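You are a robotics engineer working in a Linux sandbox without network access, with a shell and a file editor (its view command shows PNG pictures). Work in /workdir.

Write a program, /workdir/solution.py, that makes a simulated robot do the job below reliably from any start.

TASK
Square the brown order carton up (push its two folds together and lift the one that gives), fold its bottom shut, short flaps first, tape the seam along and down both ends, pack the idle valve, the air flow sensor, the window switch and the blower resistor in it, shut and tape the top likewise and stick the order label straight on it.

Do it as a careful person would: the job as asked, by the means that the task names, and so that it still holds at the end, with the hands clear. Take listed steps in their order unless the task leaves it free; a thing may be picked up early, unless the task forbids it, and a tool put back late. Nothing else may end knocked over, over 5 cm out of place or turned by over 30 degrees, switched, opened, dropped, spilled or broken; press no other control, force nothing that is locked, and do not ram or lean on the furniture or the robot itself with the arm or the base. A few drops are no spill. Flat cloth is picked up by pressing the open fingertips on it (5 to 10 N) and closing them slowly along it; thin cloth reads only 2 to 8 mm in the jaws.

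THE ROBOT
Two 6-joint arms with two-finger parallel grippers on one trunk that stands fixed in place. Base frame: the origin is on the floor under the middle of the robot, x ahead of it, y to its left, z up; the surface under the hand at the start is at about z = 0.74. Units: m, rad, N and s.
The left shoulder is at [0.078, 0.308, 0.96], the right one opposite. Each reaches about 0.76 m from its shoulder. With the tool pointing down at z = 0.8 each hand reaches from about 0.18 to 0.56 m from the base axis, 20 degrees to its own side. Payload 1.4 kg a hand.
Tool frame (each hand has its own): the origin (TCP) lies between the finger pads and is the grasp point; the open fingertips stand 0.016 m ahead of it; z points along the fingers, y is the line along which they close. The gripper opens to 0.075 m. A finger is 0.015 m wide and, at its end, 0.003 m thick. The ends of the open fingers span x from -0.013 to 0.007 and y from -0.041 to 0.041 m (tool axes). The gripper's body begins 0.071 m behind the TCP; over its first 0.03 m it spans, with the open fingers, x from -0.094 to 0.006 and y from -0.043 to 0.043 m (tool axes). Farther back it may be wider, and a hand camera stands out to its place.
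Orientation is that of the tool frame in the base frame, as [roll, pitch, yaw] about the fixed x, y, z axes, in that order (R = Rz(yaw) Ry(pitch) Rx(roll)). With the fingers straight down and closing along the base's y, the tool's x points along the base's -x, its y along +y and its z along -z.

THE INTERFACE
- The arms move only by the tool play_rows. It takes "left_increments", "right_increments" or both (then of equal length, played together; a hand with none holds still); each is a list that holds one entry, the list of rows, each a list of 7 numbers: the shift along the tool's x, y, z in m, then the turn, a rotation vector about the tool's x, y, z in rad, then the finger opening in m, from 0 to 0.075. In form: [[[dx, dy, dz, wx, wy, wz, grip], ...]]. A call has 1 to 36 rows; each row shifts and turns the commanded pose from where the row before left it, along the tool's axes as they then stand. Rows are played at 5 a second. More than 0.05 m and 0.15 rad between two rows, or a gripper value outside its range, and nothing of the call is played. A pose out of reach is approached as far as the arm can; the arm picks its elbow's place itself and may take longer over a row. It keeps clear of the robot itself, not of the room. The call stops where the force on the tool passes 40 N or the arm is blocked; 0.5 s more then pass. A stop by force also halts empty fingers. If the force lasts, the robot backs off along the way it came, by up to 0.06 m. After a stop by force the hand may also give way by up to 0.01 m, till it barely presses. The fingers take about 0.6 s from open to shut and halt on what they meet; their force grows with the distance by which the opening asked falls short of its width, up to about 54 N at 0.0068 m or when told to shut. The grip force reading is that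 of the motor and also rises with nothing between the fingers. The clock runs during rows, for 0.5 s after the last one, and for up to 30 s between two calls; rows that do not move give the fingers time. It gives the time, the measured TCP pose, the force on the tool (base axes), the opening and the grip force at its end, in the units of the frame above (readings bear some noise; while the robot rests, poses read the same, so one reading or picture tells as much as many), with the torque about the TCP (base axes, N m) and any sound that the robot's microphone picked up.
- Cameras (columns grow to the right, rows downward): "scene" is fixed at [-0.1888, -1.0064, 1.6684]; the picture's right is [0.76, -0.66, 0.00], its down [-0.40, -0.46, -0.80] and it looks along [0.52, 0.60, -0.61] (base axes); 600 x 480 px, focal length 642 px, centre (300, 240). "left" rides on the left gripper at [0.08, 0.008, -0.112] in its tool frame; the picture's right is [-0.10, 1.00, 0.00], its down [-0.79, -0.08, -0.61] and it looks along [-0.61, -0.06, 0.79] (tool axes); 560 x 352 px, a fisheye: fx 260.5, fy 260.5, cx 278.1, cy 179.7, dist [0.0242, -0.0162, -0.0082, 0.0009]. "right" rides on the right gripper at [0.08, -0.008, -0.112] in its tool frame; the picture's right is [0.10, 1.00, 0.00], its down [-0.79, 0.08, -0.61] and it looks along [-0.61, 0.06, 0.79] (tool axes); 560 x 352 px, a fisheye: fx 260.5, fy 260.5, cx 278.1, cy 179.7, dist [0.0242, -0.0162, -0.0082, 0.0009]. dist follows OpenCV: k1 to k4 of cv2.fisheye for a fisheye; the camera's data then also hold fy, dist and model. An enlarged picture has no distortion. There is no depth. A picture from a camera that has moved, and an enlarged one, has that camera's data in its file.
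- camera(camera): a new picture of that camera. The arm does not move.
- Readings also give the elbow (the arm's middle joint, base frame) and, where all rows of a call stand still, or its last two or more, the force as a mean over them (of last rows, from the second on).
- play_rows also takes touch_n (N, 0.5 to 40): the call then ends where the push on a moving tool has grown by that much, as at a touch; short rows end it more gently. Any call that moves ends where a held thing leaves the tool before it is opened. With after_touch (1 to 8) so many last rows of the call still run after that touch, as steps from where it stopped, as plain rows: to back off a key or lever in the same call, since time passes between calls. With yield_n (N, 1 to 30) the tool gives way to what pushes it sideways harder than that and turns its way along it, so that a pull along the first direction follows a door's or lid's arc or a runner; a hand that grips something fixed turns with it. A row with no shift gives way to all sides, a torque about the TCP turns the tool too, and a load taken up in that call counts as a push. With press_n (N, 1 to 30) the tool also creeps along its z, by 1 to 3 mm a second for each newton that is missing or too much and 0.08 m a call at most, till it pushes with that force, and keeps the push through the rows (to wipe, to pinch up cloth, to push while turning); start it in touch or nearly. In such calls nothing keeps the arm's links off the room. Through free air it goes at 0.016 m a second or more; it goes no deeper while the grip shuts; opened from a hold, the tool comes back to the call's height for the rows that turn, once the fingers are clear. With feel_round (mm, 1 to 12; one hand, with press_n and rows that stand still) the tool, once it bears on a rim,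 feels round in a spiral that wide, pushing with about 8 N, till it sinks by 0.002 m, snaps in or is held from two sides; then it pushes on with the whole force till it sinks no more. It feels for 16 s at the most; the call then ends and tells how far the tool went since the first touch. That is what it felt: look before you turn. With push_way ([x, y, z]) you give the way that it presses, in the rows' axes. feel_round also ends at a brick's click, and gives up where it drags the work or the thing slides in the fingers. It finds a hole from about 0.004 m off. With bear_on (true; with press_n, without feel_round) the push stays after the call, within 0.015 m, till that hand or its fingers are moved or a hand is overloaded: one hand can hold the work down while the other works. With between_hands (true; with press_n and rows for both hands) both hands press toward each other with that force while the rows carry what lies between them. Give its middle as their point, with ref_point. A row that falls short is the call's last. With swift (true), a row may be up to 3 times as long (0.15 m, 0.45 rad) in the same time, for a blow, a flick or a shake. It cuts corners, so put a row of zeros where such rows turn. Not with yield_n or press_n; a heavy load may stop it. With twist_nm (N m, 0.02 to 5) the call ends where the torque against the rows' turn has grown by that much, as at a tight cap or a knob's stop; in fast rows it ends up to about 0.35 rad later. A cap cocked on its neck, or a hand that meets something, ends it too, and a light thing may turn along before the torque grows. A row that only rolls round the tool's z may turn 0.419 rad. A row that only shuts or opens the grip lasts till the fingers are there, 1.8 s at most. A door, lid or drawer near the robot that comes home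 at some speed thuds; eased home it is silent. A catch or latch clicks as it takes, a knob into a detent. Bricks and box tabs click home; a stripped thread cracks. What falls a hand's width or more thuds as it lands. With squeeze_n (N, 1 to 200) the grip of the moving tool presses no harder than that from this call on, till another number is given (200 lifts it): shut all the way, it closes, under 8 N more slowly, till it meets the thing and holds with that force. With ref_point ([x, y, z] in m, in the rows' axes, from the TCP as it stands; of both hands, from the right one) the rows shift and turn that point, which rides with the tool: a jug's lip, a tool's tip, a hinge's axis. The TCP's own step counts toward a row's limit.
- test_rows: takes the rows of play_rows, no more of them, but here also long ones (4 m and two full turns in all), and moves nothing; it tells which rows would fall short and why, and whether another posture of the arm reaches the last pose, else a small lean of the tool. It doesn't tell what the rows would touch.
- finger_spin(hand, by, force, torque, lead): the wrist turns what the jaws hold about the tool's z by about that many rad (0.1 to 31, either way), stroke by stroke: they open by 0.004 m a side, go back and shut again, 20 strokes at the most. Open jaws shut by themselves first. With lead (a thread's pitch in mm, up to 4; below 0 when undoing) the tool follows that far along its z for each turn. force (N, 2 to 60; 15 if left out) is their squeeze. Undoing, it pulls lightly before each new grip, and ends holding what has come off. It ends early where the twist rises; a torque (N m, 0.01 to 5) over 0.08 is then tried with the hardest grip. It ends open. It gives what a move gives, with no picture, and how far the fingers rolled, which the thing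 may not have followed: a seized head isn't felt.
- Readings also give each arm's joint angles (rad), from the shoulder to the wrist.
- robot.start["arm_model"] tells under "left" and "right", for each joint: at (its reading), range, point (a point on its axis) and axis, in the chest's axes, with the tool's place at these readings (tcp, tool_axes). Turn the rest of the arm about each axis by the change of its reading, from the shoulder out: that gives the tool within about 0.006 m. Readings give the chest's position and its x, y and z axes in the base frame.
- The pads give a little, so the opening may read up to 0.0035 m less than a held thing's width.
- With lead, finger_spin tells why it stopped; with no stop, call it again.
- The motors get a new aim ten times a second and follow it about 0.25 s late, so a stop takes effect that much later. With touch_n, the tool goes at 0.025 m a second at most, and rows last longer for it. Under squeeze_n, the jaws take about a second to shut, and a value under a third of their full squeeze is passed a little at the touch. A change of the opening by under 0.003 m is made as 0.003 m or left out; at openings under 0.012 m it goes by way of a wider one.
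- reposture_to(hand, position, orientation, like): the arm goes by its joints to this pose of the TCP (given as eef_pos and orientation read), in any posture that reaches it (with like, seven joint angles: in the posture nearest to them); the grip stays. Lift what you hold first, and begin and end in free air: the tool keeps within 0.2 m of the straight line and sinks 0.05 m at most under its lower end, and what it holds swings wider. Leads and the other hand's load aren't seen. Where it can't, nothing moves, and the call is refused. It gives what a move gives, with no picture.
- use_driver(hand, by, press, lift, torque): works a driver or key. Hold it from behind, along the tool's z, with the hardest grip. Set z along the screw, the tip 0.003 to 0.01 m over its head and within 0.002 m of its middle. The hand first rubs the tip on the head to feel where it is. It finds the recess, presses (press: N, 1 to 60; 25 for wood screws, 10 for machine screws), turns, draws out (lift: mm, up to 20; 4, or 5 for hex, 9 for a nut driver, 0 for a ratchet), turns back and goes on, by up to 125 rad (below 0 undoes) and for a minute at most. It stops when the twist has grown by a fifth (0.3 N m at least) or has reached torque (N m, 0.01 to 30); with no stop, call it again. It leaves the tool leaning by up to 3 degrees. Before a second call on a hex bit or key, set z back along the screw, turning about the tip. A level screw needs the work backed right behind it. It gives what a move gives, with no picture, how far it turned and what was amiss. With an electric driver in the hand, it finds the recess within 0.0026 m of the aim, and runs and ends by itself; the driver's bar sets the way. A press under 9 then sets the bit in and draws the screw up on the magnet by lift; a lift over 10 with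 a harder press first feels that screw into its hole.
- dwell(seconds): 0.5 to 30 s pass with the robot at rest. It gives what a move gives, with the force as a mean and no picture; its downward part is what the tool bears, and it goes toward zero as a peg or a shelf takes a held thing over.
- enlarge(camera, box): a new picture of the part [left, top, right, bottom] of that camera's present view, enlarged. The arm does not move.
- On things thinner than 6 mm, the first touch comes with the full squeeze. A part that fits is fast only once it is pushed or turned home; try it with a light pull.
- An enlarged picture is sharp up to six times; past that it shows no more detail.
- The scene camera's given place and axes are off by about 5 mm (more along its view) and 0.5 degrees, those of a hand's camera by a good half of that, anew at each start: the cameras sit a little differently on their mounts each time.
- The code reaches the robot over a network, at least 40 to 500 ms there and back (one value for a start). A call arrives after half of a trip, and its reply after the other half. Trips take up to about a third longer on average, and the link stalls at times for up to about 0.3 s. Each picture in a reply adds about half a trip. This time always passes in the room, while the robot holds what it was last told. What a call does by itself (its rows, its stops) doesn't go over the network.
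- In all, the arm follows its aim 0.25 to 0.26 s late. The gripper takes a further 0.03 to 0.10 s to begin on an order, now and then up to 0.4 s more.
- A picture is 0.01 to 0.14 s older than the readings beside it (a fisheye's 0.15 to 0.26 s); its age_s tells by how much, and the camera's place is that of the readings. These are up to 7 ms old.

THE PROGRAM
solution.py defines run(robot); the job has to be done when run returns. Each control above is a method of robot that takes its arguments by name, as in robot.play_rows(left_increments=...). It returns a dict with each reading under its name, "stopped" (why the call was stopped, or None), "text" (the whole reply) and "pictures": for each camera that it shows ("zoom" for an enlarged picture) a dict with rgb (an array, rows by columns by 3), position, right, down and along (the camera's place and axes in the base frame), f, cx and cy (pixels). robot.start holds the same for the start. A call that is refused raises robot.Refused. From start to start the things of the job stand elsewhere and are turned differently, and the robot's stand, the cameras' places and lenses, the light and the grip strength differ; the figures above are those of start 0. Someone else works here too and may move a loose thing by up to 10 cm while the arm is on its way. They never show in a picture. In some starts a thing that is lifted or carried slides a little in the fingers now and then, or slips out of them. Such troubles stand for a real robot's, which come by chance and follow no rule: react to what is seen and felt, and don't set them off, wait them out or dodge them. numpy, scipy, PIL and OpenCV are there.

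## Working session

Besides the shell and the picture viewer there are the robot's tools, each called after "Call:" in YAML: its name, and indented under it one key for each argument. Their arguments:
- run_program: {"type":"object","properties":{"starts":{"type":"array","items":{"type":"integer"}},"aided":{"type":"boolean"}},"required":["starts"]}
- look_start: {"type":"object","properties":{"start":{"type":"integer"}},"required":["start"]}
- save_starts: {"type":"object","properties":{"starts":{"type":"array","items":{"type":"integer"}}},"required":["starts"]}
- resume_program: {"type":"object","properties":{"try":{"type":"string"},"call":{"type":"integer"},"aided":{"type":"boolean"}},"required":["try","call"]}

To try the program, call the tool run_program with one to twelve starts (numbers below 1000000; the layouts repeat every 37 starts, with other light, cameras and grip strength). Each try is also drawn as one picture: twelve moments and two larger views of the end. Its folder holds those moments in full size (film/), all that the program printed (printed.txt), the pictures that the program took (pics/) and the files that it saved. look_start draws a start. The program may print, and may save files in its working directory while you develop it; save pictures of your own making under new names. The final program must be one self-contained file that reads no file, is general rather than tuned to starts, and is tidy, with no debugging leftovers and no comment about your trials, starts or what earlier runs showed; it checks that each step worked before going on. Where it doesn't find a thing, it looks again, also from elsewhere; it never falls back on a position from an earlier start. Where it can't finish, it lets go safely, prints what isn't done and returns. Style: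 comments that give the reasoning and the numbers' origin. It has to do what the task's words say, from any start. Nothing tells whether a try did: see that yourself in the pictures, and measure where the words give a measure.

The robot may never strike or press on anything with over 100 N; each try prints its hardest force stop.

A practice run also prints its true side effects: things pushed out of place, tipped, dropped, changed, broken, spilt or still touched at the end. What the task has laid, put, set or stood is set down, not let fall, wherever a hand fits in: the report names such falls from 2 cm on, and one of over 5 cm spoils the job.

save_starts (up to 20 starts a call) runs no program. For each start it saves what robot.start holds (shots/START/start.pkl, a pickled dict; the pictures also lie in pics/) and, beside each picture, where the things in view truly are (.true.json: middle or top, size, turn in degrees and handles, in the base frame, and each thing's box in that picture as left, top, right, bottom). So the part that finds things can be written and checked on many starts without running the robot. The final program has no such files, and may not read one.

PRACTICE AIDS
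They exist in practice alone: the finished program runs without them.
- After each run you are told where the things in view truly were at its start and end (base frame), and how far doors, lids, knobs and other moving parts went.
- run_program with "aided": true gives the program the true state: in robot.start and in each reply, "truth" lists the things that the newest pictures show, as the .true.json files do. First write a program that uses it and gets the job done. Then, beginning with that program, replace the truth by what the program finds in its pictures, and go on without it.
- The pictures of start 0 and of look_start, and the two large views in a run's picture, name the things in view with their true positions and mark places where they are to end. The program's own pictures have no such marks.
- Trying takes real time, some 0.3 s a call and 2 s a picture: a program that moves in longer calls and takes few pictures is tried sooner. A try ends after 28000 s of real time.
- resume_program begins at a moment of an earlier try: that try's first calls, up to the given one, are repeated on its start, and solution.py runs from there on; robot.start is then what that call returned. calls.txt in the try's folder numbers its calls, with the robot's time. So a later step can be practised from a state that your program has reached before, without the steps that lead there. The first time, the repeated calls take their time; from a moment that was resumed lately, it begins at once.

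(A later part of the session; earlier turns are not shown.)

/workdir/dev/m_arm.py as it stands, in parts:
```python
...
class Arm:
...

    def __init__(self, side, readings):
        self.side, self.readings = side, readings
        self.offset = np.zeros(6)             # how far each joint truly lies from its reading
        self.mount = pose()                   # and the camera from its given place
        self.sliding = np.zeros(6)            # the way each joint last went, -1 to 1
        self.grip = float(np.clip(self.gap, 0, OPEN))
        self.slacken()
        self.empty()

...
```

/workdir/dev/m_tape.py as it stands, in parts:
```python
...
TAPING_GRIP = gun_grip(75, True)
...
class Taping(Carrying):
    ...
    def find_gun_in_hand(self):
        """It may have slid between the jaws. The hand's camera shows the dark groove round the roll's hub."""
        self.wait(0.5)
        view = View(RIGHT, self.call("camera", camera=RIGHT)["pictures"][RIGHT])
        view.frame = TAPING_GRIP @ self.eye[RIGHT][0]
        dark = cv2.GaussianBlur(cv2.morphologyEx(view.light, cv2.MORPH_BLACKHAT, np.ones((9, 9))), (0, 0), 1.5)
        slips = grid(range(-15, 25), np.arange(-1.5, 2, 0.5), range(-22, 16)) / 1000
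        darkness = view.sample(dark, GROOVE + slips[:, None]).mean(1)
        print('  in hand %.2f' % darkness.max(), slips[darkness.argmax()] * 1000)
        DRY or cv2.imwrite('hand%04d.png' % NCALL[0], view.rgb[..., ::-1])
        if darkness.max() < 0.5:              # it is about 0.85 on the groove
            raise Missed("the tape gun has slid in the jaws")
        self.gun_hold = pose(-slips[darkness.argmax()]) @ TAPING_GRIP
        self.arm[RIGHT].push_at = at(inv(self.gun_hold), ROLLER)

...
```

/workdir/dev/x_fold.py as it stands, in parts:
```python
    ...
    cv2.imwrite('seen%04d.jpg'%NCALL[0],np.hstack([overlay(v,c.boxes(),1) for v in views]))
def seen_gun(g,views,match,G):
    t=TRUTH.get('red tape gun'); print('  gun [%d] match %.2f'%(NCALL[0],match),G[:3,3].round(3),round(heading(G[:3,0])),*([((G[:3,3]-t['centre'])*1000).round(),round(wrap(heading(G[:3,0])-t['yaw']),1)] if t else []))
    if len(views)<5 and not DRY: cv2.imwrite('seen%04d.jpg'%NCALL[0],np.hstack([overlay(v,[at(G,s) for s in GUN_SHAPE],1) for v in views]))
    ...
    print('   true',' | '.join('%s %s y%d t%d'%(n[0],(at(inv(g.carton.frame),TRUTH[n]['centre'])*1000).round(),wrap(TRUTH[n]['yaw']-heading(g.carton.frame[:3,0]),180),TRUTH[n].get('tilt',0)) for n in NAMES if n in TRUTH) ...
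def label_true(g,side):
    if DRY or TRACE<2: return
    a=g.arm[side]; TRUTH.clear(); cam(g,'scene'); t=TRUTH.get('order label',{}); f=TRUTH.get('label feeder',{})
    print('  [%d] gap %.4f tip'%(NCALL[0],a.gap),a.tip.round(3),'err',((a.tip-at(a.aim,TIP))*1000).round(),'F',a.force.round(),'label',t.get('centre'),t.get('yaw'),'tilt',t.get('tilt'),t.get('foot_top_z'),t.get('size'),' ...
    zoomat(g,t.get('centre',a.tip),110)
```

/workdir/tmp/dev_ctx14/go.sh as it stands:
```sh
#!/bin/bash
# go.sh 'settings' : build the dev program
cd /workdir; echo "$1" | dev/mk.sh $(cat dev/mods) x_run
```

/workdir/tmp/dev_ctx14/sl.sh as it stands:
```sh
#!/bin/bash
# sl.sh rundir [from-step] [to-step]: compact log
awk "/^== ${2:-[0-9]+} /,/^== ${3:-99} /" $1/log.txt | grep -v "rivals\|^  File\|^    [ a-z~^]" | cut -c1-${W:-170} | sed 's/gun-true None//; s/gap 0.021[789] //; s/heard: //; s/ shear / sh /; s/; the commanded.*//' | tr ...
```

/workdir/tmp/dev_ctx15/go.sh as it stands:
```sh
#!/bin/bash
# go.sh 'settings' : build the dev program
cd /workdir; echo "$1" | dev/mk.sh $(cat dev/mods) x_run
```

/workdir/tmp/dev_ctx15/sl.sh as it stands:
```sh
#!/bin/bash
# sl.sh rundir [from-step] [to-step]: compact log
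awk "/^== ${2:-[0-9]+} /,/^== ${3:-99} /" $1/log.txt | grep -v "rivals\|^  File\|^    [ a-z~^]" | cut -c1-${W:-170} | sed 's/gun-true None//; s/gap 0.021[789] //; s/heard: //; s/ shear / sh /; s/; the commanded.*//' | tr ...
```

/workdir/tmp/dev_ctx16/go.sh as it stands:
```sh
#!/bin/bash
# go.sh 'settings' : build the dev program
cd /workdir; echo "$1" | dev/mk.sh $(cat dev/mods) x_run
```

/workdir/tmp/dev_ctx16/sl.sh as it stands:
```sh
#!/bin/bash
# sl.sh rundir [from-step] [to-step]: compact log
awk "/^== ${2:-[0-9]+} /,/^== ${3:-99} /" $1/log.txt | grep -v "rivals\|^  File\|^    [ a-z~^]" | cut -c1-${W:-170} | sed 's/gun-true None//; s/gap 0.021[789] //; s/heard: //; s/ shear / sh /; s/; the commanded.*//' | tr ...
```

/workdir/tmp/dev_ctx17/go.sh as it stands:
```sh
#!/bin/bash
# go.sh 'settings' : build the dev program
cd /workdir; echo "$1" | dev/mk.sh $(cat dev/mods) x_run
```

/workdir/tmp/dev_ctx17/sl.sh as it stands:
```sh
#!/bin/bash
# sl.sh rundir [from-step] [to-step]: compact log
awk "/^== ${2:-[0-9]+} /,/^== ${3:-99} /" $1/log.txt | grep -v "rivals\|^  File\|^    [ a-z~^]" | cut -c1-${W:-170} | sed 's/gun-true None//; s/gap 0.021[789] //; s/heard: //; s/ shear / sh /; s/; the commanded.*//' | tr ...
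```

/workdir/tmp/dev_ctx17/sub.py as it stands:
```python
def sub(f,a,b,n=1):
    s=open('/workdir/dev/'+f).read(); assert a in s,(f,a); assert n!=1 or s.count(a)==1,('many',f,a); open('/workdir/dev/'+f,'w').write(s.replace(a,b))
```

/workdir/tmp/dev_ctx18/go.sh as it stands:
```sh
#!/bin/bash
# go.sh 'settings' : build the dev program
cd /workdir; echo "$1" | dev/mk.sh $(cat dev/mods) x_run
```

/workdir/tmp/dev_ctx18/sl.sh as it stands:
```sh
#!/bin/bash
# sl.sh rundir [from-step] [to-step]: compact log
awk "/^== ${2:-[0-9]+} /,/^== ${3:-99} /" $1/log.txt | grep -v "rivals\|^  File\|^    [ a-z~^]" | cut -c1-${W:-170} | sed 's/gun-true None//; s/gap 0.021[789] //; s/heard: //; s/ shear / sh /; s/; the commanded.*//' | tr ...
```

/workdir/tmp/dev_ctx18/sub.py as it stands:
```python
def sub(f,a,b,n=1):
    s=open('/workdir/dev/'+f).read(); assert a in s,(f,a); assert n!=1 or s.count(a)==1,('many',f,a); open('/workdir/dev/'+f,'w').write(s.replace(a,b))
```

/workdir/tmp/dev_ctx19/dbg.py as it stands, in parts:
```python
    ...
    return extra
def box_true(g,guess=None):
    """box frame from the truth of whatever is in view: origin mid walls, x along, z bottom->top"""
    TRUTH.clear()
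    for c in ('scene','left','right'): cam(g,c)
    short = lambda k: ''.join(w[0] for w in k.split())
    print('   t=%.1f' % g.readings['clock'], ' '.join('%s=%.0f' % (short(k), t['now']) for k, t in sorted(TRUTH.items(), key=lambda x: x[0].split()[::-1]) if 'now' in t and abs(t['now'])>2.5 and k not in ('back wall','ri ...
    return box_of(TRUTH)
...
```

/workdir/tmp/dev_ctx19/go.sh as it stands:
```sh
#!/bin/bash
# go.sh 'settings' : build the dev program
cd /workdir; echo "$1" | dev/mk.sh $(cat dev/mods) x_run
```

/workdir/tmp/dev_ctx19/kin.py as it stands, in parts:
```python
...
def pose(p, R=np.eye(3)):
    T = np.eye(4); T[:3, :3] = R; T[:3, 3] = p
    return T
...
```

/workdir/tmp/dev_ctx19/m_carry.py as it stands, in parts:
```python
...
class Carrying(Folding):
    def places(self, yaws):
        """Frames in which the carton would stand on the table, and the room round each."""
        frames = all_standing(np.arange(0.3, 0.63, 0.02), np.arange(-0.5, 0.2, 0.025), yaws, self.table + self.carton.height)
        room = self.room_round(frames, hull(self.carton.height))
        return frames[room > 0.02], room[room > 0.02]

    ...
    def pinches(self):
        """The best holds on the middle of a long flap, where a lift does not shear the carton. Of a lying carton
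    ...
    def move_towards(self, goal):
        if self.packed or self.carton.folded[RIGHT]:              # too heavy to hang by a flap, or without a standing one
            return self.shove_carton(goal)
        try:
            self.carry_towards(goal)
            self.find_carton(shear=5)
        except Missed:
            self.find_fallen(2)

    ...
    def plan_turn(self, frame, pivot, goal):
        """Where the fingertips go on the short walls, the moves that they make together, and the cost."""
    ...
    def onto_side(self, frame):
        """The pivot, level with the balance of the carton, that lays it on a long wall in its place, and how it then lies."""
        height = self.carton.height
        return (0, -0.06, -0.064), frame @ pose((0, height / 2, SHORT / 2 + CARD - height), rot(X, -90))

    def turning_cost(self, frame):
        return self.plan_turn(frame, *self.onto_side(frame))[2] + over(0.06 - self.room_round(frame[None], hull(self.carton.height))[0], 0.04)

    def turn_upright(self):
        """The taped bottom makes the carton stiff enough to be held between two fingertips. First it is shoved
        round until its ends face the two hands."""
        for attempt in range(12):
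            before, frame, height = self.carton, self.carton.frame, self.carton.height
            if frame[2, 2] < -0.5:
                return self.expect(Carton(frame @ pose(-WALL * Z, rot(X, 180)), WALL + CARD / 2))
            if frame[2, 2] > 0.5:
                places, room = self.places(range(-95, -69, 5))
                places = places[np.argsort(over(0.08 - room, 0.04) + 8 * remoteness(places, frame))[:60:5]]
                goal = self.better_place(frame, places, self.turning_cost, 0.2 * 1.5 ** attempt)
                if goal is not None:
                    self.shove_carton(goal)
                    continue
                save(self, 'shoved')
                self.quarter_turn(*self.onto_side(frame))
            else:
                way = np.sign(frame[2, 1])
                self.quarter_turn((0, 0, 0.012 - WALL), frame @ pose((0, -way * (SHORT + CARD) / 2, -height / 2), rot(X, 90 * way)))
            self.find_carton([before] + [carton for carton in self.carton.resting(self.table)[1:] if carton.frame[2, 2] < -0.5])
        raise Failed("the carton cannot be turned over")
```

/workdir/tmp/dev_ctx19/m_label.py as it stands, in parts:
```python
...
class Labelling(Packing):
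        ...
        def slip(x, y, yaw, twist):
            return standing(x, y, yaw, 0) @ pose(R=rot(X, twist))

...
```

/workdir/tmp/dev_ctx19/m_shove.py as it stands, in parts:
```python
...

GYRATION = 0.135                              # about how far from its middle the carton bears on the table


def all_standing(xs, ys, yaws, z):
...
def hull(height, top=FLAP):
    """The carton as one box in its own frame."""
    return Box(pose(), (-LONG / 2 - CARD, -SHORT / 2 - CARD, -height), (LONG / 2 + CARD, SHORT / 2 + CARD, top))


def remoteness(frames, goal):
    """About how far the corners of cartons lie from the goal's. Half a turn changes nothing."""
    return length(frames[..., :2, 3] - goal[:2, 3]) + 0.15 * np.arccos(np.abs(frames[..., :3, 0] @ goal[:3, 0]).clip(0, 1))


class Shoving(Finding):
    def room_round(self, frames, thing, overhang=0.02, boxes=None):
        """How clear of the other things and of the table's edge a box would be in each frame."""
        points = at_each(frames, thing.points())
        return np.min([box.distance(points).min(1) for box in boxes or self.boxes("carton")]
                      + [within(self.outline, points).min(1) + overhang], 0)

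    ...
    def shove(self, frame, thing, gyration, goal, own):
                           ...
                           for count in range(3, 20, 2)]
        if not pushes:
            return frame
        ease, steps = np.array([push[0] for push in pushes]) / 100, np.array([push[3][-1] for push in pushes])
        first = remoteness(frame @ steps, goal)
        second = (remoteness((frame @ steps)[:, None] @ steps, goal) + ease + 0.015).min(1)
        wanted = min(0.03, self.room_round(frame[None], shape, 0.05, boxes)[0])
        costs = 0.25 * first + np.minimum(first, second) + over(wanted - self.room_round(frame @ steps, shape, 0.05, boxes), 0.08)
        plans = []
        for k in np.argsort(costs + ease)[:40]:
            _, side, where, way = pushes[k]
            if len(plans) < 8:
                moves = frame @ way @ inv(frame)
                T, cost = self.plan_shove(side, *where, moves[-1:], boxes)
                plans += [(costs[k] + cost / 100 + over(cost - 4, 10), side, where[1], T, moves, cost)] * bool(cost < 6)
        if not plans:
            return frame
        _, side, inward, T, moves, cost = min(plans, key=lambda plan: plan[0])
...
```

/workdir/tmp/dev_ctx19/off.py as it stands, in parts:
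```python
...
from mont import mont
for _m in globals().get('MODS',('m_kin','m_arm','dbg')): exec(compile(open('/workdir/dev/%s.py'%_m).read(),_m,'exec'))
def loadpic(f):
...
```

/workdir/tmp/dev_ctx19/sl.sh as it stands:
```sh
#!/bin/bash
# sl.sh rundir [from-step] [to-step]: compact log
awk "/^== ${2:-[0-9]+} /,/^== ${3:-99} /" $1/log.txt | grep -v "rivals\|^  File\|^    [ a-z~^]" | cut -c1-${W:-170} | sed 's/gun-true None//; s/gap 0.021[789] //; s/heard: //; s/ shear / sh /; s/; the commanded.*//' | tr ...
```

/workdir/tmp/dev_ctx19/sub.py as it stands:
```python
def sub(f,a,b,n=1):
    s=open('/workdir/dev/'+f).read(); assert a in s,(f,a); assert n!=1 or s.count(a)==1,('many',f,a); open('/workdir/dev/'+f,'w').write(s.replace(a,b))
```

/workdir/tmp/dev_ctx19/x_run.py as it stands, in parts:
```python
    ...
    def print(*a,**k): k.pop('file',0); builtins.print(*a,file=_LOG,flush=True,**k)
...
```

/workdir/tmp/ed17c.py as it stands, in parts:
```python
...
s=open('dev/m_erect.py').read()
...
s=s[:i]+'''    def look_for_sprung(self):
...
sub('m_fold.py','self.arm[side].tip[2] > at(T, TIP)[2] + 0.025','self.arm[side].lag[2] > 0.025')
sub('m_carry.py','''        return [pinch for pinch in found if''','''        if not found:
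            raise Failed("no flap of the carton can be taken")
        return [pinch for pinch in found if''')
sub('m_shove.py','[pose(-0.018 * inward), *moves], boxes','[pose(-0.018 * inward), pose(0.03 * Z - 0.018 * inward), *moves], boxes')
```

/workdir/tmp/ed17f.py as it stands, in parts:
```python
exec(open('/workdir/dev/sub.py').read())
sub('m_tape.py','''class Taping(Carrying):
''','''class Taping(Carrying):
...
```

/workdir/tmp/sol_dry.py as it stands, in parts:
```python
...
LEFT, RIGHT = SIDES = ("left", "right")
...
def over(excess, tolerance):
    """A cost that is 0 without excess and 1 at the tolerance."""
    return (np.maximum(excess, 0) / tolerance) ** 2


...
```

```bash
cd /workdir && cat > tmp/ed.py <<'E'
exec(open('/workdir/dev/sub.py').read())
sub('m_carry.py','''        if self.packed or self.carton.folded[RIGHT]:              # too heavy to hang by a flap, or without a standing one
''','''        """It is shoved if it is too heavy to hang by a flap, or has no standing one within reach."""
        if self.packed or self.carton.folded[RIGHT] or self.carton.frame[2, 2] > 0.5 and self.pinches()[0][0] > 15:
''')
sub('m_carry.py','''        return self.plan_turn(frame, *self.onto_side(frame))[2] + over(0.06 - self.room_round(frame[None], hull(self.carton.height))[0], 0.04)''',
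'''        room = self.room_round(frame[None], hull(self.carton.height))[0]
        return self.plan_turn(frame, *self.onto_side(frame))[2] + over(0.06 - room, 0.04) + over(frame[0, 3] - FARTHEST, 0.06)''')
sub('m_carry.py','''over(0.08 - room, 0.04) + 8 * remoteness(places, frame))[:60:5]]''','''over(0.08 - room, 0.04) + over(places[:, 0, 3] - FARTHEST, 0.04) + 8 * remoteness(places, frame))[:60:5]]''')
sub('m_shove.py','''bears on the table
''','''bears on the table
FARTHEST = 0.5                                # ahead of this x the hands soon cannot get behind a thing
''')
sub('m_shove.py','''        plans = []
        for k in np.argsort(costs + ease)''','''        costs += over((frame @ steps)[:, 0, 3] - max(FARTHEST, frame[0, 3], goal[0, 3]), 0.2)
        plans = []
        for k in np.argsort(costs + ease)''')
E
python3 tmp/ed.py; dev/go.sh ''; cp solution.py tmp/sol_dry.py; (timeout 3000 python3 tmp/dry_bg.py all > tmp/dry_all.txt 2>&1 &); for s in 142 138; do echo "#### $s"; grep -nE "^== |MISSED" runs/106_start$s/log.txt | cut -c1-150; done
```

```text
#### 142
1:== 0 finding the things [0] t=0
5:== 1 making room [29] t=54
7:== 2 squaring the carton up [29] t=54
19:MISSED a fingertip has slipped off its fold
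31:MISSED a fingertip has slipped off its fold
57:== 3 standing it up [136] t=333
75:== 4 folding the bottom [167] t=414
127:== 5 taping the bottom [238] t=599
160:MISSED the tape has not taken
191:MISSED the tape has not taken
217:MISSED the tape has not taken
272:== 6 turning it over [599] t=1358
298:== 7 packing the parts [653] t=1488
318:MISSED a part has been moved
367:== 8 folding the top [810] t=1884
425:== 9 taping the top [892] t=2111
454:MISSED stopped in row 5 (right hand): the held thing left the tool; the commanded pose is now the measured one
507:== 10 putting the tape gun back [1064] t=2490
510:== 11 laying the label on [1070] t=2499
518:== 12 pressing the label down [1102] t=2579
#### 138
1:== 0 finding the things [0] t=0
5:== 1 making room [29] t=50
7:== 2 squaring the carton up [29] t=50
14:MISSED a fingertip has slipped off its fold
21:MISSED a fingertip has slipped off its fold
28:MISSED a fingertip has slipped off its fold
48:== 3 standing it up [133] t=274
59:== 4 folding the bottom [147] t=314
109:MISSED stopped in row 3 (right hand): the force on the tool passed its limit at 40 N (the readings are from after the stop); the commanded pose is
121:== 5 taping the bottom [243] t=516
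176:== 6 turning it over [355] t=724
197:== 7 packing the parts [399] t=813
217:MISSED a part has been moved
268:== 8 folding the top [588] t=1255
316:== 9 taping the top [651] t=1408
360:== 10 putting the tape gun back [730] t=1562
368:== 11 laying the label on [758] t=1604
376:== 12 pressing the label down [792] t=1681
```

```bash
cd /workdir && dev/sl.sh runs/106_start142 5 6 | cut -c1-5200; sed -n 96,112p runs/106_start138/log.txt | cut -c1-200
```

```text
== 5 taping the bottom [238] t=599| work cost 7.8|workplace right[1.33] [(58, 61, -28)]|shove right[0 1040.45 1010.7 ] [(11, 22, 73)]| shove from [0.411 -0.269] -48 to [0.434 -0.25 ] -52 goal [0.44 -0.25] -50| seen [247] t=623 match 0.969 [0.43 -0.251 0.86 ] yaw -53.7 sh 0.0 moved [-4 -1] | true bbf=50 fbf=47 lbf=88 rbf=92 lw=89 [-4 -16 -8] -2.1| work cost 1.0| gun [254] match 0.96 [0.422 -0.74 0.754] 6 [-20 -20 -7] -0.7|SAVED ready0 after call 254 t=637|beside left[0.3] [(45, 2, -2)]|beside left[0.3] [(45, 2, -2)]|hold_flaps right[0] [(38, 61, 2)]| r across err [-3 -5 -13] [-1 -1 13]| l hold err [-4 11 -8] [-2 3 24]| l alone err [-4 11 -8] [-1 1 24]| seen [265] t=666 match 0.993 [0.422 -0.252 0.86 ] yaw -53.5 sh 0.0 moved [-8 -2] | true rbf=92 lw=89 [-4 -8 -8] -2.6| handle 0.59 1094.5735| [273] roller [507 -196 -122] F [1 0 -7] | in hand 0.85 [8 -0.5 -14 ]| >> [283] rip| [284] roller [136 -4 -42] F [12 0 -3] TRUE h-14 c-2 r16| [286] roller [135 -2 -16] F [12 1 -4] TRUE h-13 c-1 r17| >> [290] rip| [291] roller [109 -6 8] F [4 1 4] TRUE h-12 c-3 r12| >> [292] rip, rip| [293] roller [42 -2 9] F [3 -0 4] TRUE h-10 c-0 r14|beside left[0.91] [(44, -56, 14)]| >> [297] rip| [299] roller [-21 -1 10] F [4 1 4] TRUE h-11 c1 r18| >> [300] snap| [301] roller [-74 1 11] F [2 1 4] TRUE h-9 c2 r19| [303] roller [-112 2 12] F [2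 0 5] TRUE h-8 c3 r18|MISSED the tape has not taken| r down 0.0219 err [6 -2 17] [-0 -0 -1]| gun [323] match 0.96 [0.434 -0.747 0.754] 8 [-20 -21 -7] -0.0| seen [326] t=797 match 0.982 [0.419 -0.261 0.86 ] yaw -52.1 sh 0.0 moved [-5 -4] | true rbf=92 lw=88 [-5 -15 -8] -0.3| work cost 2.1|workplace right[1.31] [(58, 61, -28)]| gun [333] match 0.98 [0.434 -0.746 0.754] 7 [-20 -20 -7] -0.7|lay_gun_ready right[0.29] [(4, 14, 107)]|shift_gun right[0.21] [(18, 42, -64)]| handle 0.70 1074.1726| [342] roller [510 -189 -114] F [1 -1 -7] | r down 0.0219 err [-0 -0 6] [1 -1 -2]| gun [355] match 0.98 [0.42 -0.722 0.754] 11 [-20 -17 -7] -1.3|SAVED ready0_355 after call 355 t=849|beside left[0.3] [(45, 5, -5)]|beside left[0.3] [(45, 5, -5)]|hold_flaps right[0] [(36, 62, 0)]| r across err [-4 -3 -16] [-0 -1 12]| l hold err [-10 21 -7] [-1 4 25]| l alone err [-13 19 -7] [-3 4 24]| seen [367] t=879 match 0.991 [0.426 -0.247 0.86 ] yaw -54.5 sh 0.0 moved [6 13] | true rbf=92 lw=88 [0 -3 -8] -2.6| handle 0.56 1080.7164| [376] roller [488 -172 -122] F [2 -1 -7] | in hand 0.85 [8 -1 -13]| [387] roller [138 -3 -41] F [11 1 -2] TRUE h-8 c2 r17| [389] roller [137 -1 -13] F [11 1 -3] TRUE h-10 c2 r20| [394] roller [108 -5 8] F [3 2 4] TRUE h-9 c0 r14| >> [395] rip, rip| [396] roller [41 -5 9] F [4 1 3] TRUE h-7 c2 r15|MISSED the tape has not taken| >> [400] snap| r down 0.0219 err [7 -2 16] [-1 2 -0]| gun [416] match 0.97 [0.434 -0.726 0.754] 11 [-19 -21 -7] -0.6| seen [419] t=987 match 0.981 [0.421 -0.269 0.86 ] yaw -52.6 sh 0.0 moved [-8 -16] | true rbf=92 lw=89 [-5 -16 -8] -0.7| work cost 1.9|workplace right[1.32] [(58, 61, -28)]| gun [426] match 0.99 [0.434 -0.725 0.754] 11 [-19 -20 -7] -1.2|SAVED ready0_426 after call 426 t=1000|beside left[0.3] [(45, -4, 4)]|beside left[0.3] [(45, -4, 4)]|hold_flaps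 right[0] [(36, 62, 0)]| r across err [-5 -6 -17] [-2 -1 13]| l hold err [-7 12 -8] [-1 5 27]| l alone err [-8 12 -9] [-4 6 26]| seen [439] t=1031 match 0.991 [0.426 -0.254 0.86 ] yaw -53.4 sh 0.0 moved [5 14] | true rbf=92 lw=88 [-3 -4 -8] -1.3| handle 0.60 1074.8076| [448] roller [489 -176 -120] F [-1 -0 -6] | in hand 0.99 [4 -0.5 -8 ]| [459] roller [139 -3 -44] F [12 2 -2] TRUE h9 c11 r14| [461] roller [138 -0 -18] F [12 1 -5] TRUE h10 c12 r16| [466] roller [113 -3 9] F [4 2 4] TRUE h9 c12 r16| [468] roller [47 -3 10] F [4 2 3] TRUE h9 c11 r15| >> [469] rip|MISSED the tape has not taken| >> [472] snap| r down 0.0219 err [3 -3 15] [-0 2 -0]| gun [489] match 0.97 [0.441 -0.733 0.754] 13 [-19 -20 -7] -0.2| seen [492] t=1142 match 0.989 [0.428 -0.265 0.86 ] yaw -52.9 sh 0.0 moved [-8 -9] | true rbf=92 lw=88 [-5 -12 -8] -1.1| work cost 1.3|workplace right[1.3] [(58, 61, -28)]| gun [499] match 0.98 [0.44 -0.733 0.754] 12 [-20 -20 -7] -0.8|lay_gun_ready right[0.77] [(4, 14, 107)]|shift_gun right[0.71] [(15, 43, -69)]| handle 0.64 1128.8823| [506] roller [485 -164 -122] F [-1 1 -7] | r down 0.0219 err [-1 -5 8] [0 0 -2]| gun [519] match 0.98 [0.418 -0.724 0.754] 9 [-20 -17 -7] -0.9|SAVED ready0_519 after call 519 t=1192|beside left[0.31] [(45, 4, -4)]|beside left[0.31] [(45, 4, -4)]|hold_flaps right[0] [(37, 61, 1)]| r across err [-7 -2 -17] [-1 -2 12]| l hold err [-12 13 -8] [-2 6 25]| l alone err [-14 12 -8] [-3 4 25]| seen [532] t=1224 match 0.993 [0.431 -0.26 0.86 ] yaw -53.1 sh 0.0 moved [3 6] | true rbf=92 btf=4 lw=88 [-3 -7 -8] -1.4| handle 0.58 1103.834| [541] roller [478 -182 -120] F [-0 1 -7] | in hand 0.96 [5 -0.5 -3 ]| >> [551] rip| [552] roller [137 -4 -41] F [13 1 -3] TRUE h-9 c-5 r0| >> [553] rip| [554] roller [136 -3 -13] F [13 1 -3] TRUE h-10 c-5 r1| >> [558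] rip| [559] roller [112 -4 9] F [3 1 3] TRUE h-10 c-7 r-2| >> [560] rip, rip| [561] roller [44 -4 10] F [4 1 5] TRUE h-10 c-7 r-4|beside left[0.99] [(44, -55, 14)]| >> [566] rip, rip| [567] roller [-23 0 12] F [2 2 3] TRUE h-9 c-4 r2| >> [568] rip, rip| 
   r 15 err [-4.  2. -5.] [-5. -2. 10.]
   r 30 err [-3.  3. -8.] [-2.  1.  9.]
   r 50 err [ -6.   0. -18.] [-1.  0.  6.]
   r 70 err [ -9.  -2. -25.] [-3.  1.  4.]
   r 88 err [-7.  0. -8.] [-5. -1.  6.]
  seen [214] t=460 match 0.916 [ 0.491 -0.149  0.864] yaw -44.7 shear 7.4 moved [-6.  7.] | true bbf=-3 fbf=46 lbf=87 rbf=93 lw=90 [ 8. -1. -7.] -1.0
  rivals [(20014, -0.0, 0, 0, 0.0), (17785, -0.0, 0, 0, 0.0)]
stroke_flap right[0.33] [(33, 46, 60), (26, 45, 57), (20, 45, 56), (14, 44, 53), (8, 43, 52), (19, 26, 35)]
   r 0.0 err [-3. -2. -8.] [2. 1. 6.]
   r 15 err [-2. -0. -7.] [0. 4. 8.]
   r 30 err [ 1.  3. -0.] [ 6.  3. 11.]
   r 50 err [1. 1. 7.] [ 3.  0. 10.]
   >> [221] stopped in row 3 (right hand): the force on the tool passed its limit at 40 N (the readings are from after the stop); the commanded pose is now the measured one
MISSED stopped in row 3 (right hand): the force on the tool passed its limit at 40 N (the readings are from after the stop); the commanded pose is now the measured one
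  seen [233] t=494 match 0.960 [ 0.486 -0.18   0.864] yaw -44.3 shear -1.0 moved [ -5. -31.] | true bbf=34 fbf=46 lbf=88 rbf=93 lw=89 [ 11. -14.  -7.] -2.1
stroke_flap right[0.33] [(28, 69, -15), (24, 69, -19), (20, 70, -23), (10, 69, -28), (3, 67, -31), (10, 45, -32)]
   r 0.0 err [ -6.   2. -25.] [ 7. -1.  2.]
```

```bash
cd /workdir && cat > tmp/d2.py <<'E'
import glob,re,numpy as np
rows=[]
for d in sorted(glob.glob('runs/10[356]_*')+glob.glob('runs/094_*')):
    cur=None; st=0; tries=0
    for l in open(d+'/log.txt'):
        if l.startswith('== '): st=int(l.split()[1]); tries=0
        m=re.match(r'\s+in hand (\S+) \[(.*)\]',l)
        if 'SAVED ready' in l: tries+=1
        if m:
            cur=dict(d=d[5:],st=st,q=float(m[1]),s=np.array(m[2].split(),float),t=[],tries=tries); rows.append(cur)
        m=re.search(r'roller \[(.*?)\].*TRUE h(\S+) c(\S+) r(\S+)',l)
        if m and cur is not None and len(cur['t'])<7: cur['t'].append([float(m[1].split()[1]),*map(float,m.groups()[1:])])
rows=[r for r in rows if len(r['t'])>=4 and r['tries']<=2]
A=np.array([[*r['s'],*np.mean(r['t'][:4],0)] for r in rows])
for r,a in sorted(zip(rows,A),key=lambda x:x[1][2]):
    if abs(a[6])>9 or abs(a[2]+3)>5: print(r['d'],r['st'],r['tries'],a.round(0),'r-h %.0f'%(a[6]-a[4]))
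print(len(A),'mean',A.mean(0).round(1),'sd',A.std(0).round(1))
for cols in ([2],[0,2],[0,1,2,3]):
    X=np.c_[A[:,cols],np.ones(len(A))]; b=np.linalg.lstsq(X,A[:,6],rcond=None)[0]; print(cols,b.round(2),(A[:,6]-X@b).std().round(1))
E
python3 tmp/d2.py; grep -n "GROOVE\|^ROLL\|ROLLER =" dev/m_things.py; grep -n "def gun_error" -A14 dev/x_fold.py | cut -c1-240
```

```text
106_start142 5 1 [  8.  -0. -14.  -4. -12.  -2.  15.] r-h 27
105_start125 9 1 [  1.   1. -13.  -4. -24. -12.   5.] r-h 29
106_start142 5 2 [  8.  -1. -13.  -4.  -8.   2.  16.] r-h 25
094_start101 5 1 [  2.   1. -10.  -3.  -6.  -2.   2.] r-h 8
105_start128 5 1 [  1.   0. -10.  -2.  -0.   2.   5.] r-h 5
105_start133 9 1 [  2.   1. -10.  -2.  -6.  -4.   1.] r-h 7
105_start134 5 1 [ -2.   2. -10.  -3.  -7.  -4.   0.] r-h 7
106_start131 9 1 [  4.   1. -10.  -2. -14.  -7.   4.] r-h 18
106_start136 9 1 [  0.   1. -10.  -2.  -4.  -2.  -1.] r-h 3
094_start103 5 1 [ 12.   0.  -9.  -2. -12.  -6.   3.] r-h 15
105_start127 9 1 [  4.   0.  -9. -30. -26. -24. -22.] r-h 4
105_start135 5 2 [ 12.   2.  -9.  -2. -11.  -7.  -0.] r-h 11
106_start138 9 1 [ -1.   1.  -9.  -2. -12.  -9.  -4.] r-h 8
105_start127 5 1 [  5.   0.  -7.   0. -17.  -6.  10.] r-h 27
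103_start121 5 1 [ 4.  1.  3. -1. -7. -6. -3.] r-h 4
105_start135 9 1 [ 0.  0.  3. -0. -6. -4. -0.] r-h 6
105_start124 5 2 [ 2. -0.  4. -5.  6.  4.  0.] r-h -6
79 mean [ 1.5  0.7 -4.1 -2.4 -7.8 -5.1 -1.1] sd [2.9 0.6 4.1 3.5 5.4 4.3 4.9]
[2] [-0.25 -2.1 ] 4.8
[0, 2] [ 0.44 -0.16 -2.4 ] 4.7
[0, 1, 2, 3] [ 0.35 -2.2  -0.3   0.84  0.65] 3.6
8:ROLLER, ROLLER_RADIUS = np.array([0.141, -0.05, 0.003]), 0.0125
9:ROLL, ROLL_RADIUS, HANDLE_Y = np.array([0.036, 0.0085, 0]), 0.054, -0.0175
11:GROOVE = np.array([HUB + 0.037 * rot(Z, angle) @ X for angle in range(95, 266, 5)])      # the half of it towards the handle
29:def gun_error(g,pic=0):
30-    if DRY or not g.carton: return
31-    a=g.arm[RIGHT]; G=a.tool@inv(g.gun_hold); TRUTH.clear(); (TRACE>1 or pic and 'truth' in g.readings) and cam(g,'scene'); t=TRUTH.get('red tape gun'); C=g.carton.frame; B=box_of(TRUTH,0); e=''
32-    if t and B is not None and t.get('handles'):
33-        y=B[:3,1]*np.sign(B[:3,1]@C[:3,1]); c,h=[(np.array(p)-B[:3,3])@y*1000 for p in (t['centre'],t['handles'][0])]; e='TRUE h%.0f c%.0f r%.0f'%(h,c,c+1.5*(c-h))
34-    print('  [%d] gap %.4f roller'%(NCALL[0],a.gap),(at(inv(C)@G,ROLLER)*1000).round(),'F',(a.force@C[:3,:3]).round(),e,*[x for x in truth_line().split() if x[0] in 'fb' and 30<int(x.split('=')[1])<89])
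35-    TRACE>1 and zoomat(g,at(G,ROLLER),150)
36-
37-NAMES=('idle valve','air flow sensor','window switch','blower resistor')
38-def seen_parts(g,views,found):
39-    print('  parts [%d]'%NCALL[0],' | '.join('%.3f %.3f y%d m%.2f'%(*p[:2,3],wrap(heading(p[:3,0]),180),m) for p,m,*_ in found))
40-    if len(views)<5: cv2.imwrite('part%04d.jpg'%NCALL[0],np.hstack([overlay(v,[part_box(p,PART) for p,m,*_ in found],1) for v in views]))
41-def parts_true(g):
42-    if DRY: return
43-    print('   true',' | '.join('%s %s y%d t%d'%(n[0],(at(inv(g.carton.frame),TRUTH[n]['centre'])*1000).round(),wrap(TRUTH[n]['yaw']-heading(g.carton.frame[:3,0]),180),TRUTH[n].get('tilt',0)) for n in NAMES if n in TRUTH))
```

```bash
cd /workdir && cat > tmp/ed.py <<'E'
exec(open('/workdir/dev/sub.py').read())
sub('m_tape.py','''        self.gun_hold = pose(-slips[darkness.argmax()]) @ TAPING_GRIP
''','''        slip = slips[darkness.argmax()]
        slip[2] += 0.45 * (slip[2] + 0.006)   # sideways it turns rather than slides, and the roller lies farther out than the groove
        self.gun_hold = pose(-slip) @ TAPING_GRIP
''')
E
python3 tmp/ed.py; cat > dev/strip.py <<'E'
"""Builds the final program from the modules, without the development aids."""
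import ast,re,sys
MODS=[m for m in open('/workdir/dev/mods').read().split() if m.startswith('m_')]
DEBUG={'note','trace','save','seen','seen_gun','seen_parts','parts_true','gun_error','label_true','box_true','truth_line','zoomat','cam'}
FLAGS={'TRACE','DRY','NCALL','TRUTH'}
src=''.join(open('/workdir/dev/%s.py'%m).read().rstrip('\n')+'\n\n' for m in MODS).rstrip('\n')+'\n'
lines=src.split('\n')
def debug(n):
    if isinstance(n,ast.For): return all(map(debug,n.body))
    if isinstance(n,ast.If): return not n.orelse and all(map(debug,n.body))
    if not isinstance(n,ast.Expr): return False
    for c in ast.walk(n):
        if isinstance(c,ast.Name) and c.id in FLAGS: return True
        if isinstance(c,ast.Call) and isinstance(c.func,ast.Name):
            if c.func.id in DEBUG: return True
            if c.func.id=='print' and not ast.get_source_segment(src,c).startswith('print("'): return True
    return False
cuts=[]
def visit(n):
    for c in ast.iter_child_nodes(n):
        if isinstance(c,ast.stmt) and debug(c): cuts.append(c)
        else: visit(c)
visit(ast.parse(src))
for c in sorted(cuts,key=lambda c:(c.lineno,c.col_offset),reverse=True):
    head,tail=lines[c.lineno-1][:c.col_offset],lines[c.end_lineno-1][c.end_col_offset:]
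    if head.strip(): new=[re.sub(r';\s*$','',head)+tail]
    elif tail.strip().startswith(';'): new=[head+tail.strip()[1:].strip()]
    else: new=[]
    lines[c.lineno-1:c.end_lineno]=new
out='\n'.join(lines); compile(out,'x','exec')
open(sys.argv[1],'w').write(out)
tree=ast.parse(out)
import builtins
defined={n.id for n in ast.walk(tree) if isinstance(n,ast.Name) and isinstance(n.ctx,ast.Store)}|{n.name for n in ast.walk(tree) if isinstance(n,(ast.FunctionDef,ast.ClassDef,ast.ExceptHandler))}|{n.arg for n in ast.walk(tree) if isinstance(n,ast.arg)}|{(a.asname or a.name) for n in ast.walk(tree) if isinstance(n,(ast.Import,ast.ImportFrom)) for a in n.names}
loaded={n.id for n in ast.walk(tree) if isinstance(n,ast.Name) and isinstance(n.ctx,ast.Load)}|{n.attr for n in ast.walk(tree) if isinstance(n,ast.Attribute) and isinstance(n.ctx,ast.Load)}
print('undefined',{n.id for n in ast.walk(tree) if isinstance(n,ast.Name)}-defined-set(dir(builtins)))
print('never used',defined-loaded-{'_','run','__init__',None},{n.attr for n in ast.walk(tree) if isinstance(n,ast.Attribute)}-loaded)
for f in ast.walk(tree):
    if isinstance(f,ast.FunctionDef):
        st={n.id for n in ast.walk(f) if isinstance(n,ast.Name) and isinstance(n.ctx,ast.Store)}|{n.name for n in ast.walk(f) if isinstance(n,ast.ExceptHandler) and n.name}|{a.arg for a in f.args.args}
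        un=st-{n.id for n in ast.walk(f) if isinstance(n,ast.Name) and isinstance(n.ctx,ast.Load)}-{'_','self'}
        if un: print('unused in',f.name,un)
print(len(lines),'lines; longest',max(map(len,lines)),'; over 140:',sum(len(l)>140 for l in lines),'; over 120:',sum(len(l)>120 for l in lines))
E
python3 dev/strip.py tmp/final.py; cat tmp/dry_all.txt | cut -c1-200 | tail
```

```text
undefined set()
never used {'least_squares', 'minimize'} set()
unused in drag {'cost'}
unused in open_carton {'cost'}
unused in carry_towards {'cost'}
unused in quarter_turn {'cost'}
unused in tape_seam {'trouble'}
unused in stow {'cost'}
unused in lay_ready {'cost'}
unused in handle_part {'trouble'}
unused in true_grip {'load'}
unused in smooth_label {'cost'}
unused in fetch_label {'cost'}
unused in persist {'trouble'}
2608 lines; longest 170 ; over 140: 26 ; over 120: 154
```

```bash
cd /workdir && dev/go.sh '' && sleep 200; cat tmp/dry_all.txt | cut -c1-200 | tail -5
```

```text
0: DRAG2:6, workplR 2.5, workplR 3.6, workplR 3.6, workplR 3.0, workplR 3.0, squeezR 4.0, workplR 3.0, workplR 3.0, SHOVE13, SHOVE13, SHOVE13, workplR 3.4, workplR 3.0, DRAG1:6, lay_reL 3.5, workplR 3
1: DRAG2:6, squeezR 3.5, SHOVE13, SHOVE13, lay_reL 3.0, lay_reL 2.1, stowR 2.8, stowR 2.5, lay_reL 3.1, stowR 3.7, squeezR 3.3 => ok (sim 1380 cpu 68)
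2: squeezR 3.4, SHOVE13, workplR 2.3, workplR 2.2, stowR 3.1, lay_reL 3.2, stowR 3.1, lay_reL 2.8, stowR 3.5, SHOVE13, SHOVE13, lay_reR 2.9, stowR 2.6, squeezR 3.4, MISSED(left arm cannot reach in wor
```

```bash
cd /workdir; pgrep -fa dry_bg | head -3; grep -c "" tmp/dry_all.txt; grep -o "MISSED([^)]*)\|=> .*" tmp/dry_all.txt | tr '\n' ' ' | cut -c1-1500; echo; grep "^2:" tmp/dry_all.txt | cut -c150-700; grep -c "0.45 \* (slip" solution.py
```

```text
27346 timeout 3000 python3 tmp/dry_bg.py all
4
=> ok (sim 1350 cpu 84) => ok (sim 1380 cpu 68) MISSED(left arm cannot reach in worker>one>let_go) => ok (sim 1329 cpu 81) => ok (sim 1331 cpu 86) 

6, squeezR 3.4, MISSED(left arm cannot reach in worker>one>let_go) => ok (sim 1329 cpu 81)
1
```

Call:
run_program:
  starts: [125,140,143,144,145,146,147,148,149,150,151,152]
  aided: true

```text
start 125: the program ran to its end; ended at 1742 s after 768 calls; force stops 0; side effects: none; picture: runs/110_start125/film.png
truly, at the start (base frame, m): brown order carton middle [0.333, -0.273, 0.74], turned -97.0 degrees; idle valve middle [0.416, -0.047, 0.757], turned -144.0 degrees; brown order carton inside top [0.289, -0.267, 0.827], turned -97.0 degrees; air flow sensor middle [0.311, 0.061, 0.752], turned 147.0 degrees; window switch middle [0.268, -0.033, 0.754], turned 87.0 degrees; blower resistor middle [0.498, 0.082, 0.754], turned 161.0 degrees; order label middle [0.572, -0.131, 0.814], turned -73.0 degrees; brown order carton left bottom flap middle [0.248, -0.227, 0.747], turned to 0.0 degrees (shut 90.0, open 0.0); brown order carton left wall middle [0.337, -0.238, 0.747], turned to 2.0 degrees (shut 90.0, open 0.0); brown order carton front bottom flap middle [0.24, -0.261, 0.74], turned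 to 0.0 degrees (shut 90.0, open 0.0); brown order carton left top flap middle [0.426, -0.249, 0.747], turned to 0.0 degrees (shut 90.0, open 0.0); brown order carton front top flap middle [0.426, -0.284, 0.74], turned to 0.0 degrees (shut 90.0, open 0.0); brown order carton back wall middle [0.312, -0.441, 0.75], turned to 178.0 degrees (shut 90.0, open 0.0); brown order carton back bottom flap middle [0.219, -0.43, 0.75], turned to 0.0 degrees (shut 90.0, open 0.0); brown order carton right bottom flap middle [0.218, -0.465, 0.743], turned to -0.0 degrees (shut 90.0, open 0.0); brown order carton right wall middle [0.308, -0.476, 0.743], turned to 2.0 degrees (shut 90.0, open 0.0)
truly, at the end (base frame, m): brown order carton middle [0.465, -0.339, 0.791], turned -48.0 degrees; order label middle [0.426, -0.372, 0.844], turned -138.0 degrees; brown order carton back top flap middle [0.368, -0.426, 0.842], turned to 90.1 degrees (shut 90.0, open 0.0); brown order carton left top flap middle [0.348, -0.339, 0.838], turned to 89.8 degrees (shut 90.0, open 0.0); brown order carton front top flap middle [0.433, -0.368, 0.842], turned to 89.9 degrees (shut 90.0, open 0.0); brown order carton right top flap middle [0.453, -0.456, 0.838], turned to 89.8 degrees (shut 90.0, open 0.0); brown order carton back wall middle [0.336, -0.455, 0.791], turned to 90.1 degrees (shut 90.0, open 0.0); brown order carton left wall middle [0.319, -0.307, 0.791], turned to 89.9 degrees (shut 90.0, open 0.0); brown order carton right wall middle [0.482, -0.488, 0.791], turned to 89.9 degrees (shut 90.0, open 0.0); red tape gun middle [0.338, -0.691, 0.768], turned -18.0 degrees
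truly, parts that move: brown order carton left bottom flap turns from 90 (shut) to 0 (open) degrees: 0 at the start, 0 to 118.2 on the way, 89.7 at the end; brown order carton left wall turns from 90 (shut) to 0 (open) degrees: 2 at the start, 2 to 134.1 on the way, 89.9 at the end; brown order carton front bottom flap turns from 90 (shut) to 0 (open) degrees: 0 at the start, -3.6 to 90.4 on the way, 90 at the end; brown order carton left top flap turns from 90 (shut) to 0 (open) degrees: 0 at the start, 0 to 117.6 on the way, 89.8 at the end; brown order carton front top flap turns from 90 (shut) to 0 (open) degrees: 0 at the start, -2.2 to 90.3 on the way, 89.9 at the end; brown order carton back wall turns from 90 (shut) to 0 (open) degrees: 178 at the start, 45.9 to 178 on the way, 90.1 at the end; brown order carton back bottom flap turns from 90 (shut) to 0 (open) degrees: 0 at the start, -14.2 to 90.3 on the way, 90 at the end; brown order carton right bottom flap turns from 90 (shut) to 0 (open) degrees: -0 at the start, -1.2 to 155.7 on the way, 89.7 at the end
DONE 13

start 140: the program ran to its end; ended at 1799 s after 860 calls; force stops 0; side effects: none; picture: runs/110_start140/film.png
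truly, at the start (base frame, m): brown order carton middle [0.499, -0.179, 0.733], turned -76.0 degrees; idle valve middle [0.757, -0.128, 0.75], turned 103.0 degrees; brown order carton inside top [0.456, -0.189, 0.82], turned -76.0 degrees; air flow sensor middle [0.597, 0.058, 0.745], turned 2.0 degrees; window switch middle [0.475, 0.014, 0.747], turned -21.0 degrees; blower resistor middle [0.468, 0.131, 0.747], turned -107.0 degrees; order label middle [0.759, 0.041, 0.807], turned -128.0 degrees; brown order carton left bottom flap middle [0.404, -0.165, 0.74], turned to 0.0 degrees (shut 90.0, open 0.0); brown order carton front bottom flap middle [0.408, -0.201, 0.733], turned to 0.0 degrees (shut 90.0, open 0.0); brown order carton left wall middle [0.491, -0.144, 0.74], turned to 2.0 degrees (shut 90.0, open 0.0); brown order carton back bottom flap middle [0.448, -0.366, 0.743], turned to 0.0 degrees (shut 90.0, open 0.0); brown order carton right bottom flap middle [0.46, -0.399, 0.736], turned to -0.0 degrees (shut 90.0, open 0.0); brown order carton back wall middle [0.539, -0.344, 0.743], turned to 178.0 degrees (shut 90.0, open 0.0); brown order carton left top flap middle [0.578, -0.123, 0.74], turned to 0.0 degrees (shut 90.0, open 0.0); brown order carton front top flap middle [0.59, -0.157, 0.733], turned to 0.0 degrees (shut 90.0, open 0.0); brown order carton right wall middle [0.547, -0.378, 0.736], turned to 2.0 degrees (shut 90.0, open 0.0)
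truly, at the end (base frame, m): brown order carton middle [0.575, -0.083, 0.784], turned -43.0 degrees; order label middle [0.512, -0.152, 0.837], turned -123.0 degrees
truly, parts that move: brown order carton left bottom flap turns from 90 (shut) to 0 (open) degrees: 0 at the start, 0 to 121.9 on the way, 89.7 at the end; brown order carton front bottom flap turns from 90 (shut) to 0 (open) degrees: 0 at the start, -1.9 to 90.4 on the way, 90 at the end; brown order carton left wall turns from 90 (shut) to 0 (open) degrees: 2 at the start, 2 to 135 on the way, 90.9 at the end; brown order carton back bottom flap turns from 90 (shut) to 0 (open) degrees: 0 at the start, -8.3 to 90.3 on the way, 90 at the end; brown order carton right bottom flap turns from 90 (shut) to 0 (open) degrees: -0 at the start, -1.3 to 158.7 on the way, 89.7 at the end; brown order carton back wall turns from 90 (shut) to 0 (open) degrees: 178 at the start, 45 to 178 on the way, 89.1 at the end; brown order carton left top flap turns from 90 (shut) to 0 (open) degrees: 0 at the start, 0 to 118.7 on the way, 90 at the end; brown order carton front top flap turns from 90 (shut) to 0 (open) degrees: 0 at the start, -2.4 to 90.3 on the way, 90.2 at the end
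DONE 13

start 143: the program ran to its end; ended at 1873 s after 816 calls; force stops 0; side effects: none; picture: runs/110_start143/film.png
truly, at the start (base frame, m): brown order carton middle [0.317, -0.292, 0.732], turned -115.0 degrees; idle valve middle [0.329, 0.037, 0.748], turned 66.0 degrees; brown order carton inside top [0.276, -0.273, 0.819], turned -115.0 degrees; air flow sensor middle [0.303, -0.064, 0.743], turned 141.0 degrees; window switch middle [0.465, 0.008, 0.746], turned 18.0 degrees; blower resistor middle [0.441, -0.091, 0.745], turned -59.0 degrees; order label middle [0.567, -0.142, 0.806], turned -95.0 degrees; brown order carton left wall middle [0.332, -0.26, 0.739], turned to 2.0 degrees (shut 90.0, open 0.0); brown order carton left top flap middle [0.413, -0.299, 0.739], turned to 0.0 degrees (shut 90.0, open 0.0); brown order carton left bottom flap middle [0.251, -0.221, 0.739], turned to 0.0 degrees (shut 90.0, open 0.0); brown order carton front top flap middle [0.401, -0.332, 0.732], turned to 0.0 degrees (shut 90.0, open 0.0); brown order carton front bottom flap middle [0.232, -0.252, 0.732], turned to 0.0 degrees (shut 90.0, open 0.0); brown order carton back wall middle [0.244, -0.445, 0.742], turned to 178.0 degrees (shut 90.0, open 0.0); brown order carton back top flap middle [0.328, -0.486, 0.742], turned to 0.0 degrees (shut 90.0, open 0.0); brown order carton back bottom flap middle [0.159, -0.405, 0.742], turned to 0.0 degrees (shut 90.0, open 0.0); label feeder middle [0.593, -0.144, 0.768], turned -95.0 degrees
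truly, at the end (base frame, m): brown order carton middle [0.475, -0.246, 0.783], turned -68.0 degrees; order label middle [0.431, -0.261, 0.835], turned -160.0 degrees; brown order carton back top flap middle [0.354, -0.296, 0.833], turned to 90.1 degrees (shut 90.0, open 0.0); brown order carton right top flap middle [0.424, -0.352, 0.83], turned to 90.0 degrees (shut 90.0, open 0.0); brown order carton back wall middle [0.314, -0.312, 0.783], turned to 90.6 degrees (shut 90.0, open 0.0); brown order carton front top flap middle [0.435, -0.262, 0.833], turned to 90.3 degrees (shut 90.0, open 0.0); brown order carton right wall middle [0.44, -0.392, 0.783], turned to 89.4 degrees (shut 90.0, open 0.0); brown order carton left top flap middle [0.366, -0.206, 0.83], turned to 90.0 degrees (shut 90.0, open 0.0)
truly, parts that move: brown order carton left wall turns from 90 (shut) to 0 (open) degrees: 2 at the start, 2 to 135 on the way, 89.4 at the end; brown order carton left top flap turns from 90 (shut) to 0 (open) degrees: 0 at the start, 0 to 123.4 on the way, 90 at the end; brown order carton left bottom flap turns from 90 (shut) to 0 (open) degrees: 0 at the start, 0 to 117.7 on the way, 89.7 at the end; brown order carton front top flap turns from 90 (shut) to 0 (open) degrees: 0 at the start, -1.8 to 90.3 on the way, 90.3 at the end; brown order carton front bottom flap turns from 90 (shut) to 0 (open) degrees: 0 at the start, -5.7 to 90.3 on the way, 90 at the end; brown order carton back wall turns from 90 (shut) to 0 (open) degrees: 178 at the start, 45 to 178 on the way, 90.6 at the end; brown order carton back top flap turns from 90 (shut) to 0 (open) degrees: 0 at the start, -3.5 to 90.3 on the way, 90.1 at the end; brown order carton back bottom flap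 turns from 90 (shut) to 0 (open) degrees: 0 at the start, -20.6 to 90.3 on the way, 90 at the end
DONE 13

start 144: the program ran to its end; ended at 1799 s after 732 calls; force stops 0; side effects: none; picture: runs/110_start144/film.png
truly, at the start (base frame, m): brown order carton middle [0.416, -0.252, 0.746], turned -111.0 degrees; idle valve middle [0.541, 0.183, 0.762], turned 51.0 degrees; brown order carton inside top [0.375, -0.236, 0.833], turned -111.0 degrees; air flow sensor middle [0.28, -0.064, 0.757], turned 168.0 degrees; window switch middle [0.384, 0.014, 0.76], turned -33.0 degrees; blower resistor middle [0.377, 0.18, 0.759], turned 53.0 degrees; order label middle [0.587, -0.064, 0.82], turned -89.0 degrees; brown order carton left bottom flap middle [0.345, -0.187, 0.753], turned to 0.0 degrees (shut 90.0, open 0.0); brown order carton front bottom flap middle [0.329, -0.218, 0.746], turned to 0.0 degrees (shut 90.0, open 0.0); brown order carton left wall middle [0.429, -0.219, 0.753], turned to 2.0 degrees (shut 90.0, open 0.0); brown order carton back bottom flap middle [0.268, -0.376, 0.756], turned to 0.0 degrees (shut 90.0, open 0.0); brown order carton left top flap middle [0.513, -0.252, 0.753], turned to 0.0 degrees (shut 90.0, open 0.0); brown order carton front top flap middle [0.504, -0.286, 0.746], turned to 0.0 degrees (shut 90.0, open 0.0); brown order carton back wall middle [0.355, -0.41, 0.756], turned to 178.0 degrees (shut 90.0, open 0.0); brown order carton right bottom flap middle [0.259, -0.411, 0.749], turned to -0.0 degrees (shut 90.0, open 0.0); brown order carton right wall middle [0.342, -0.443, 0.749], turned to 2.0 degrees (shut 90.0, open 0.0)
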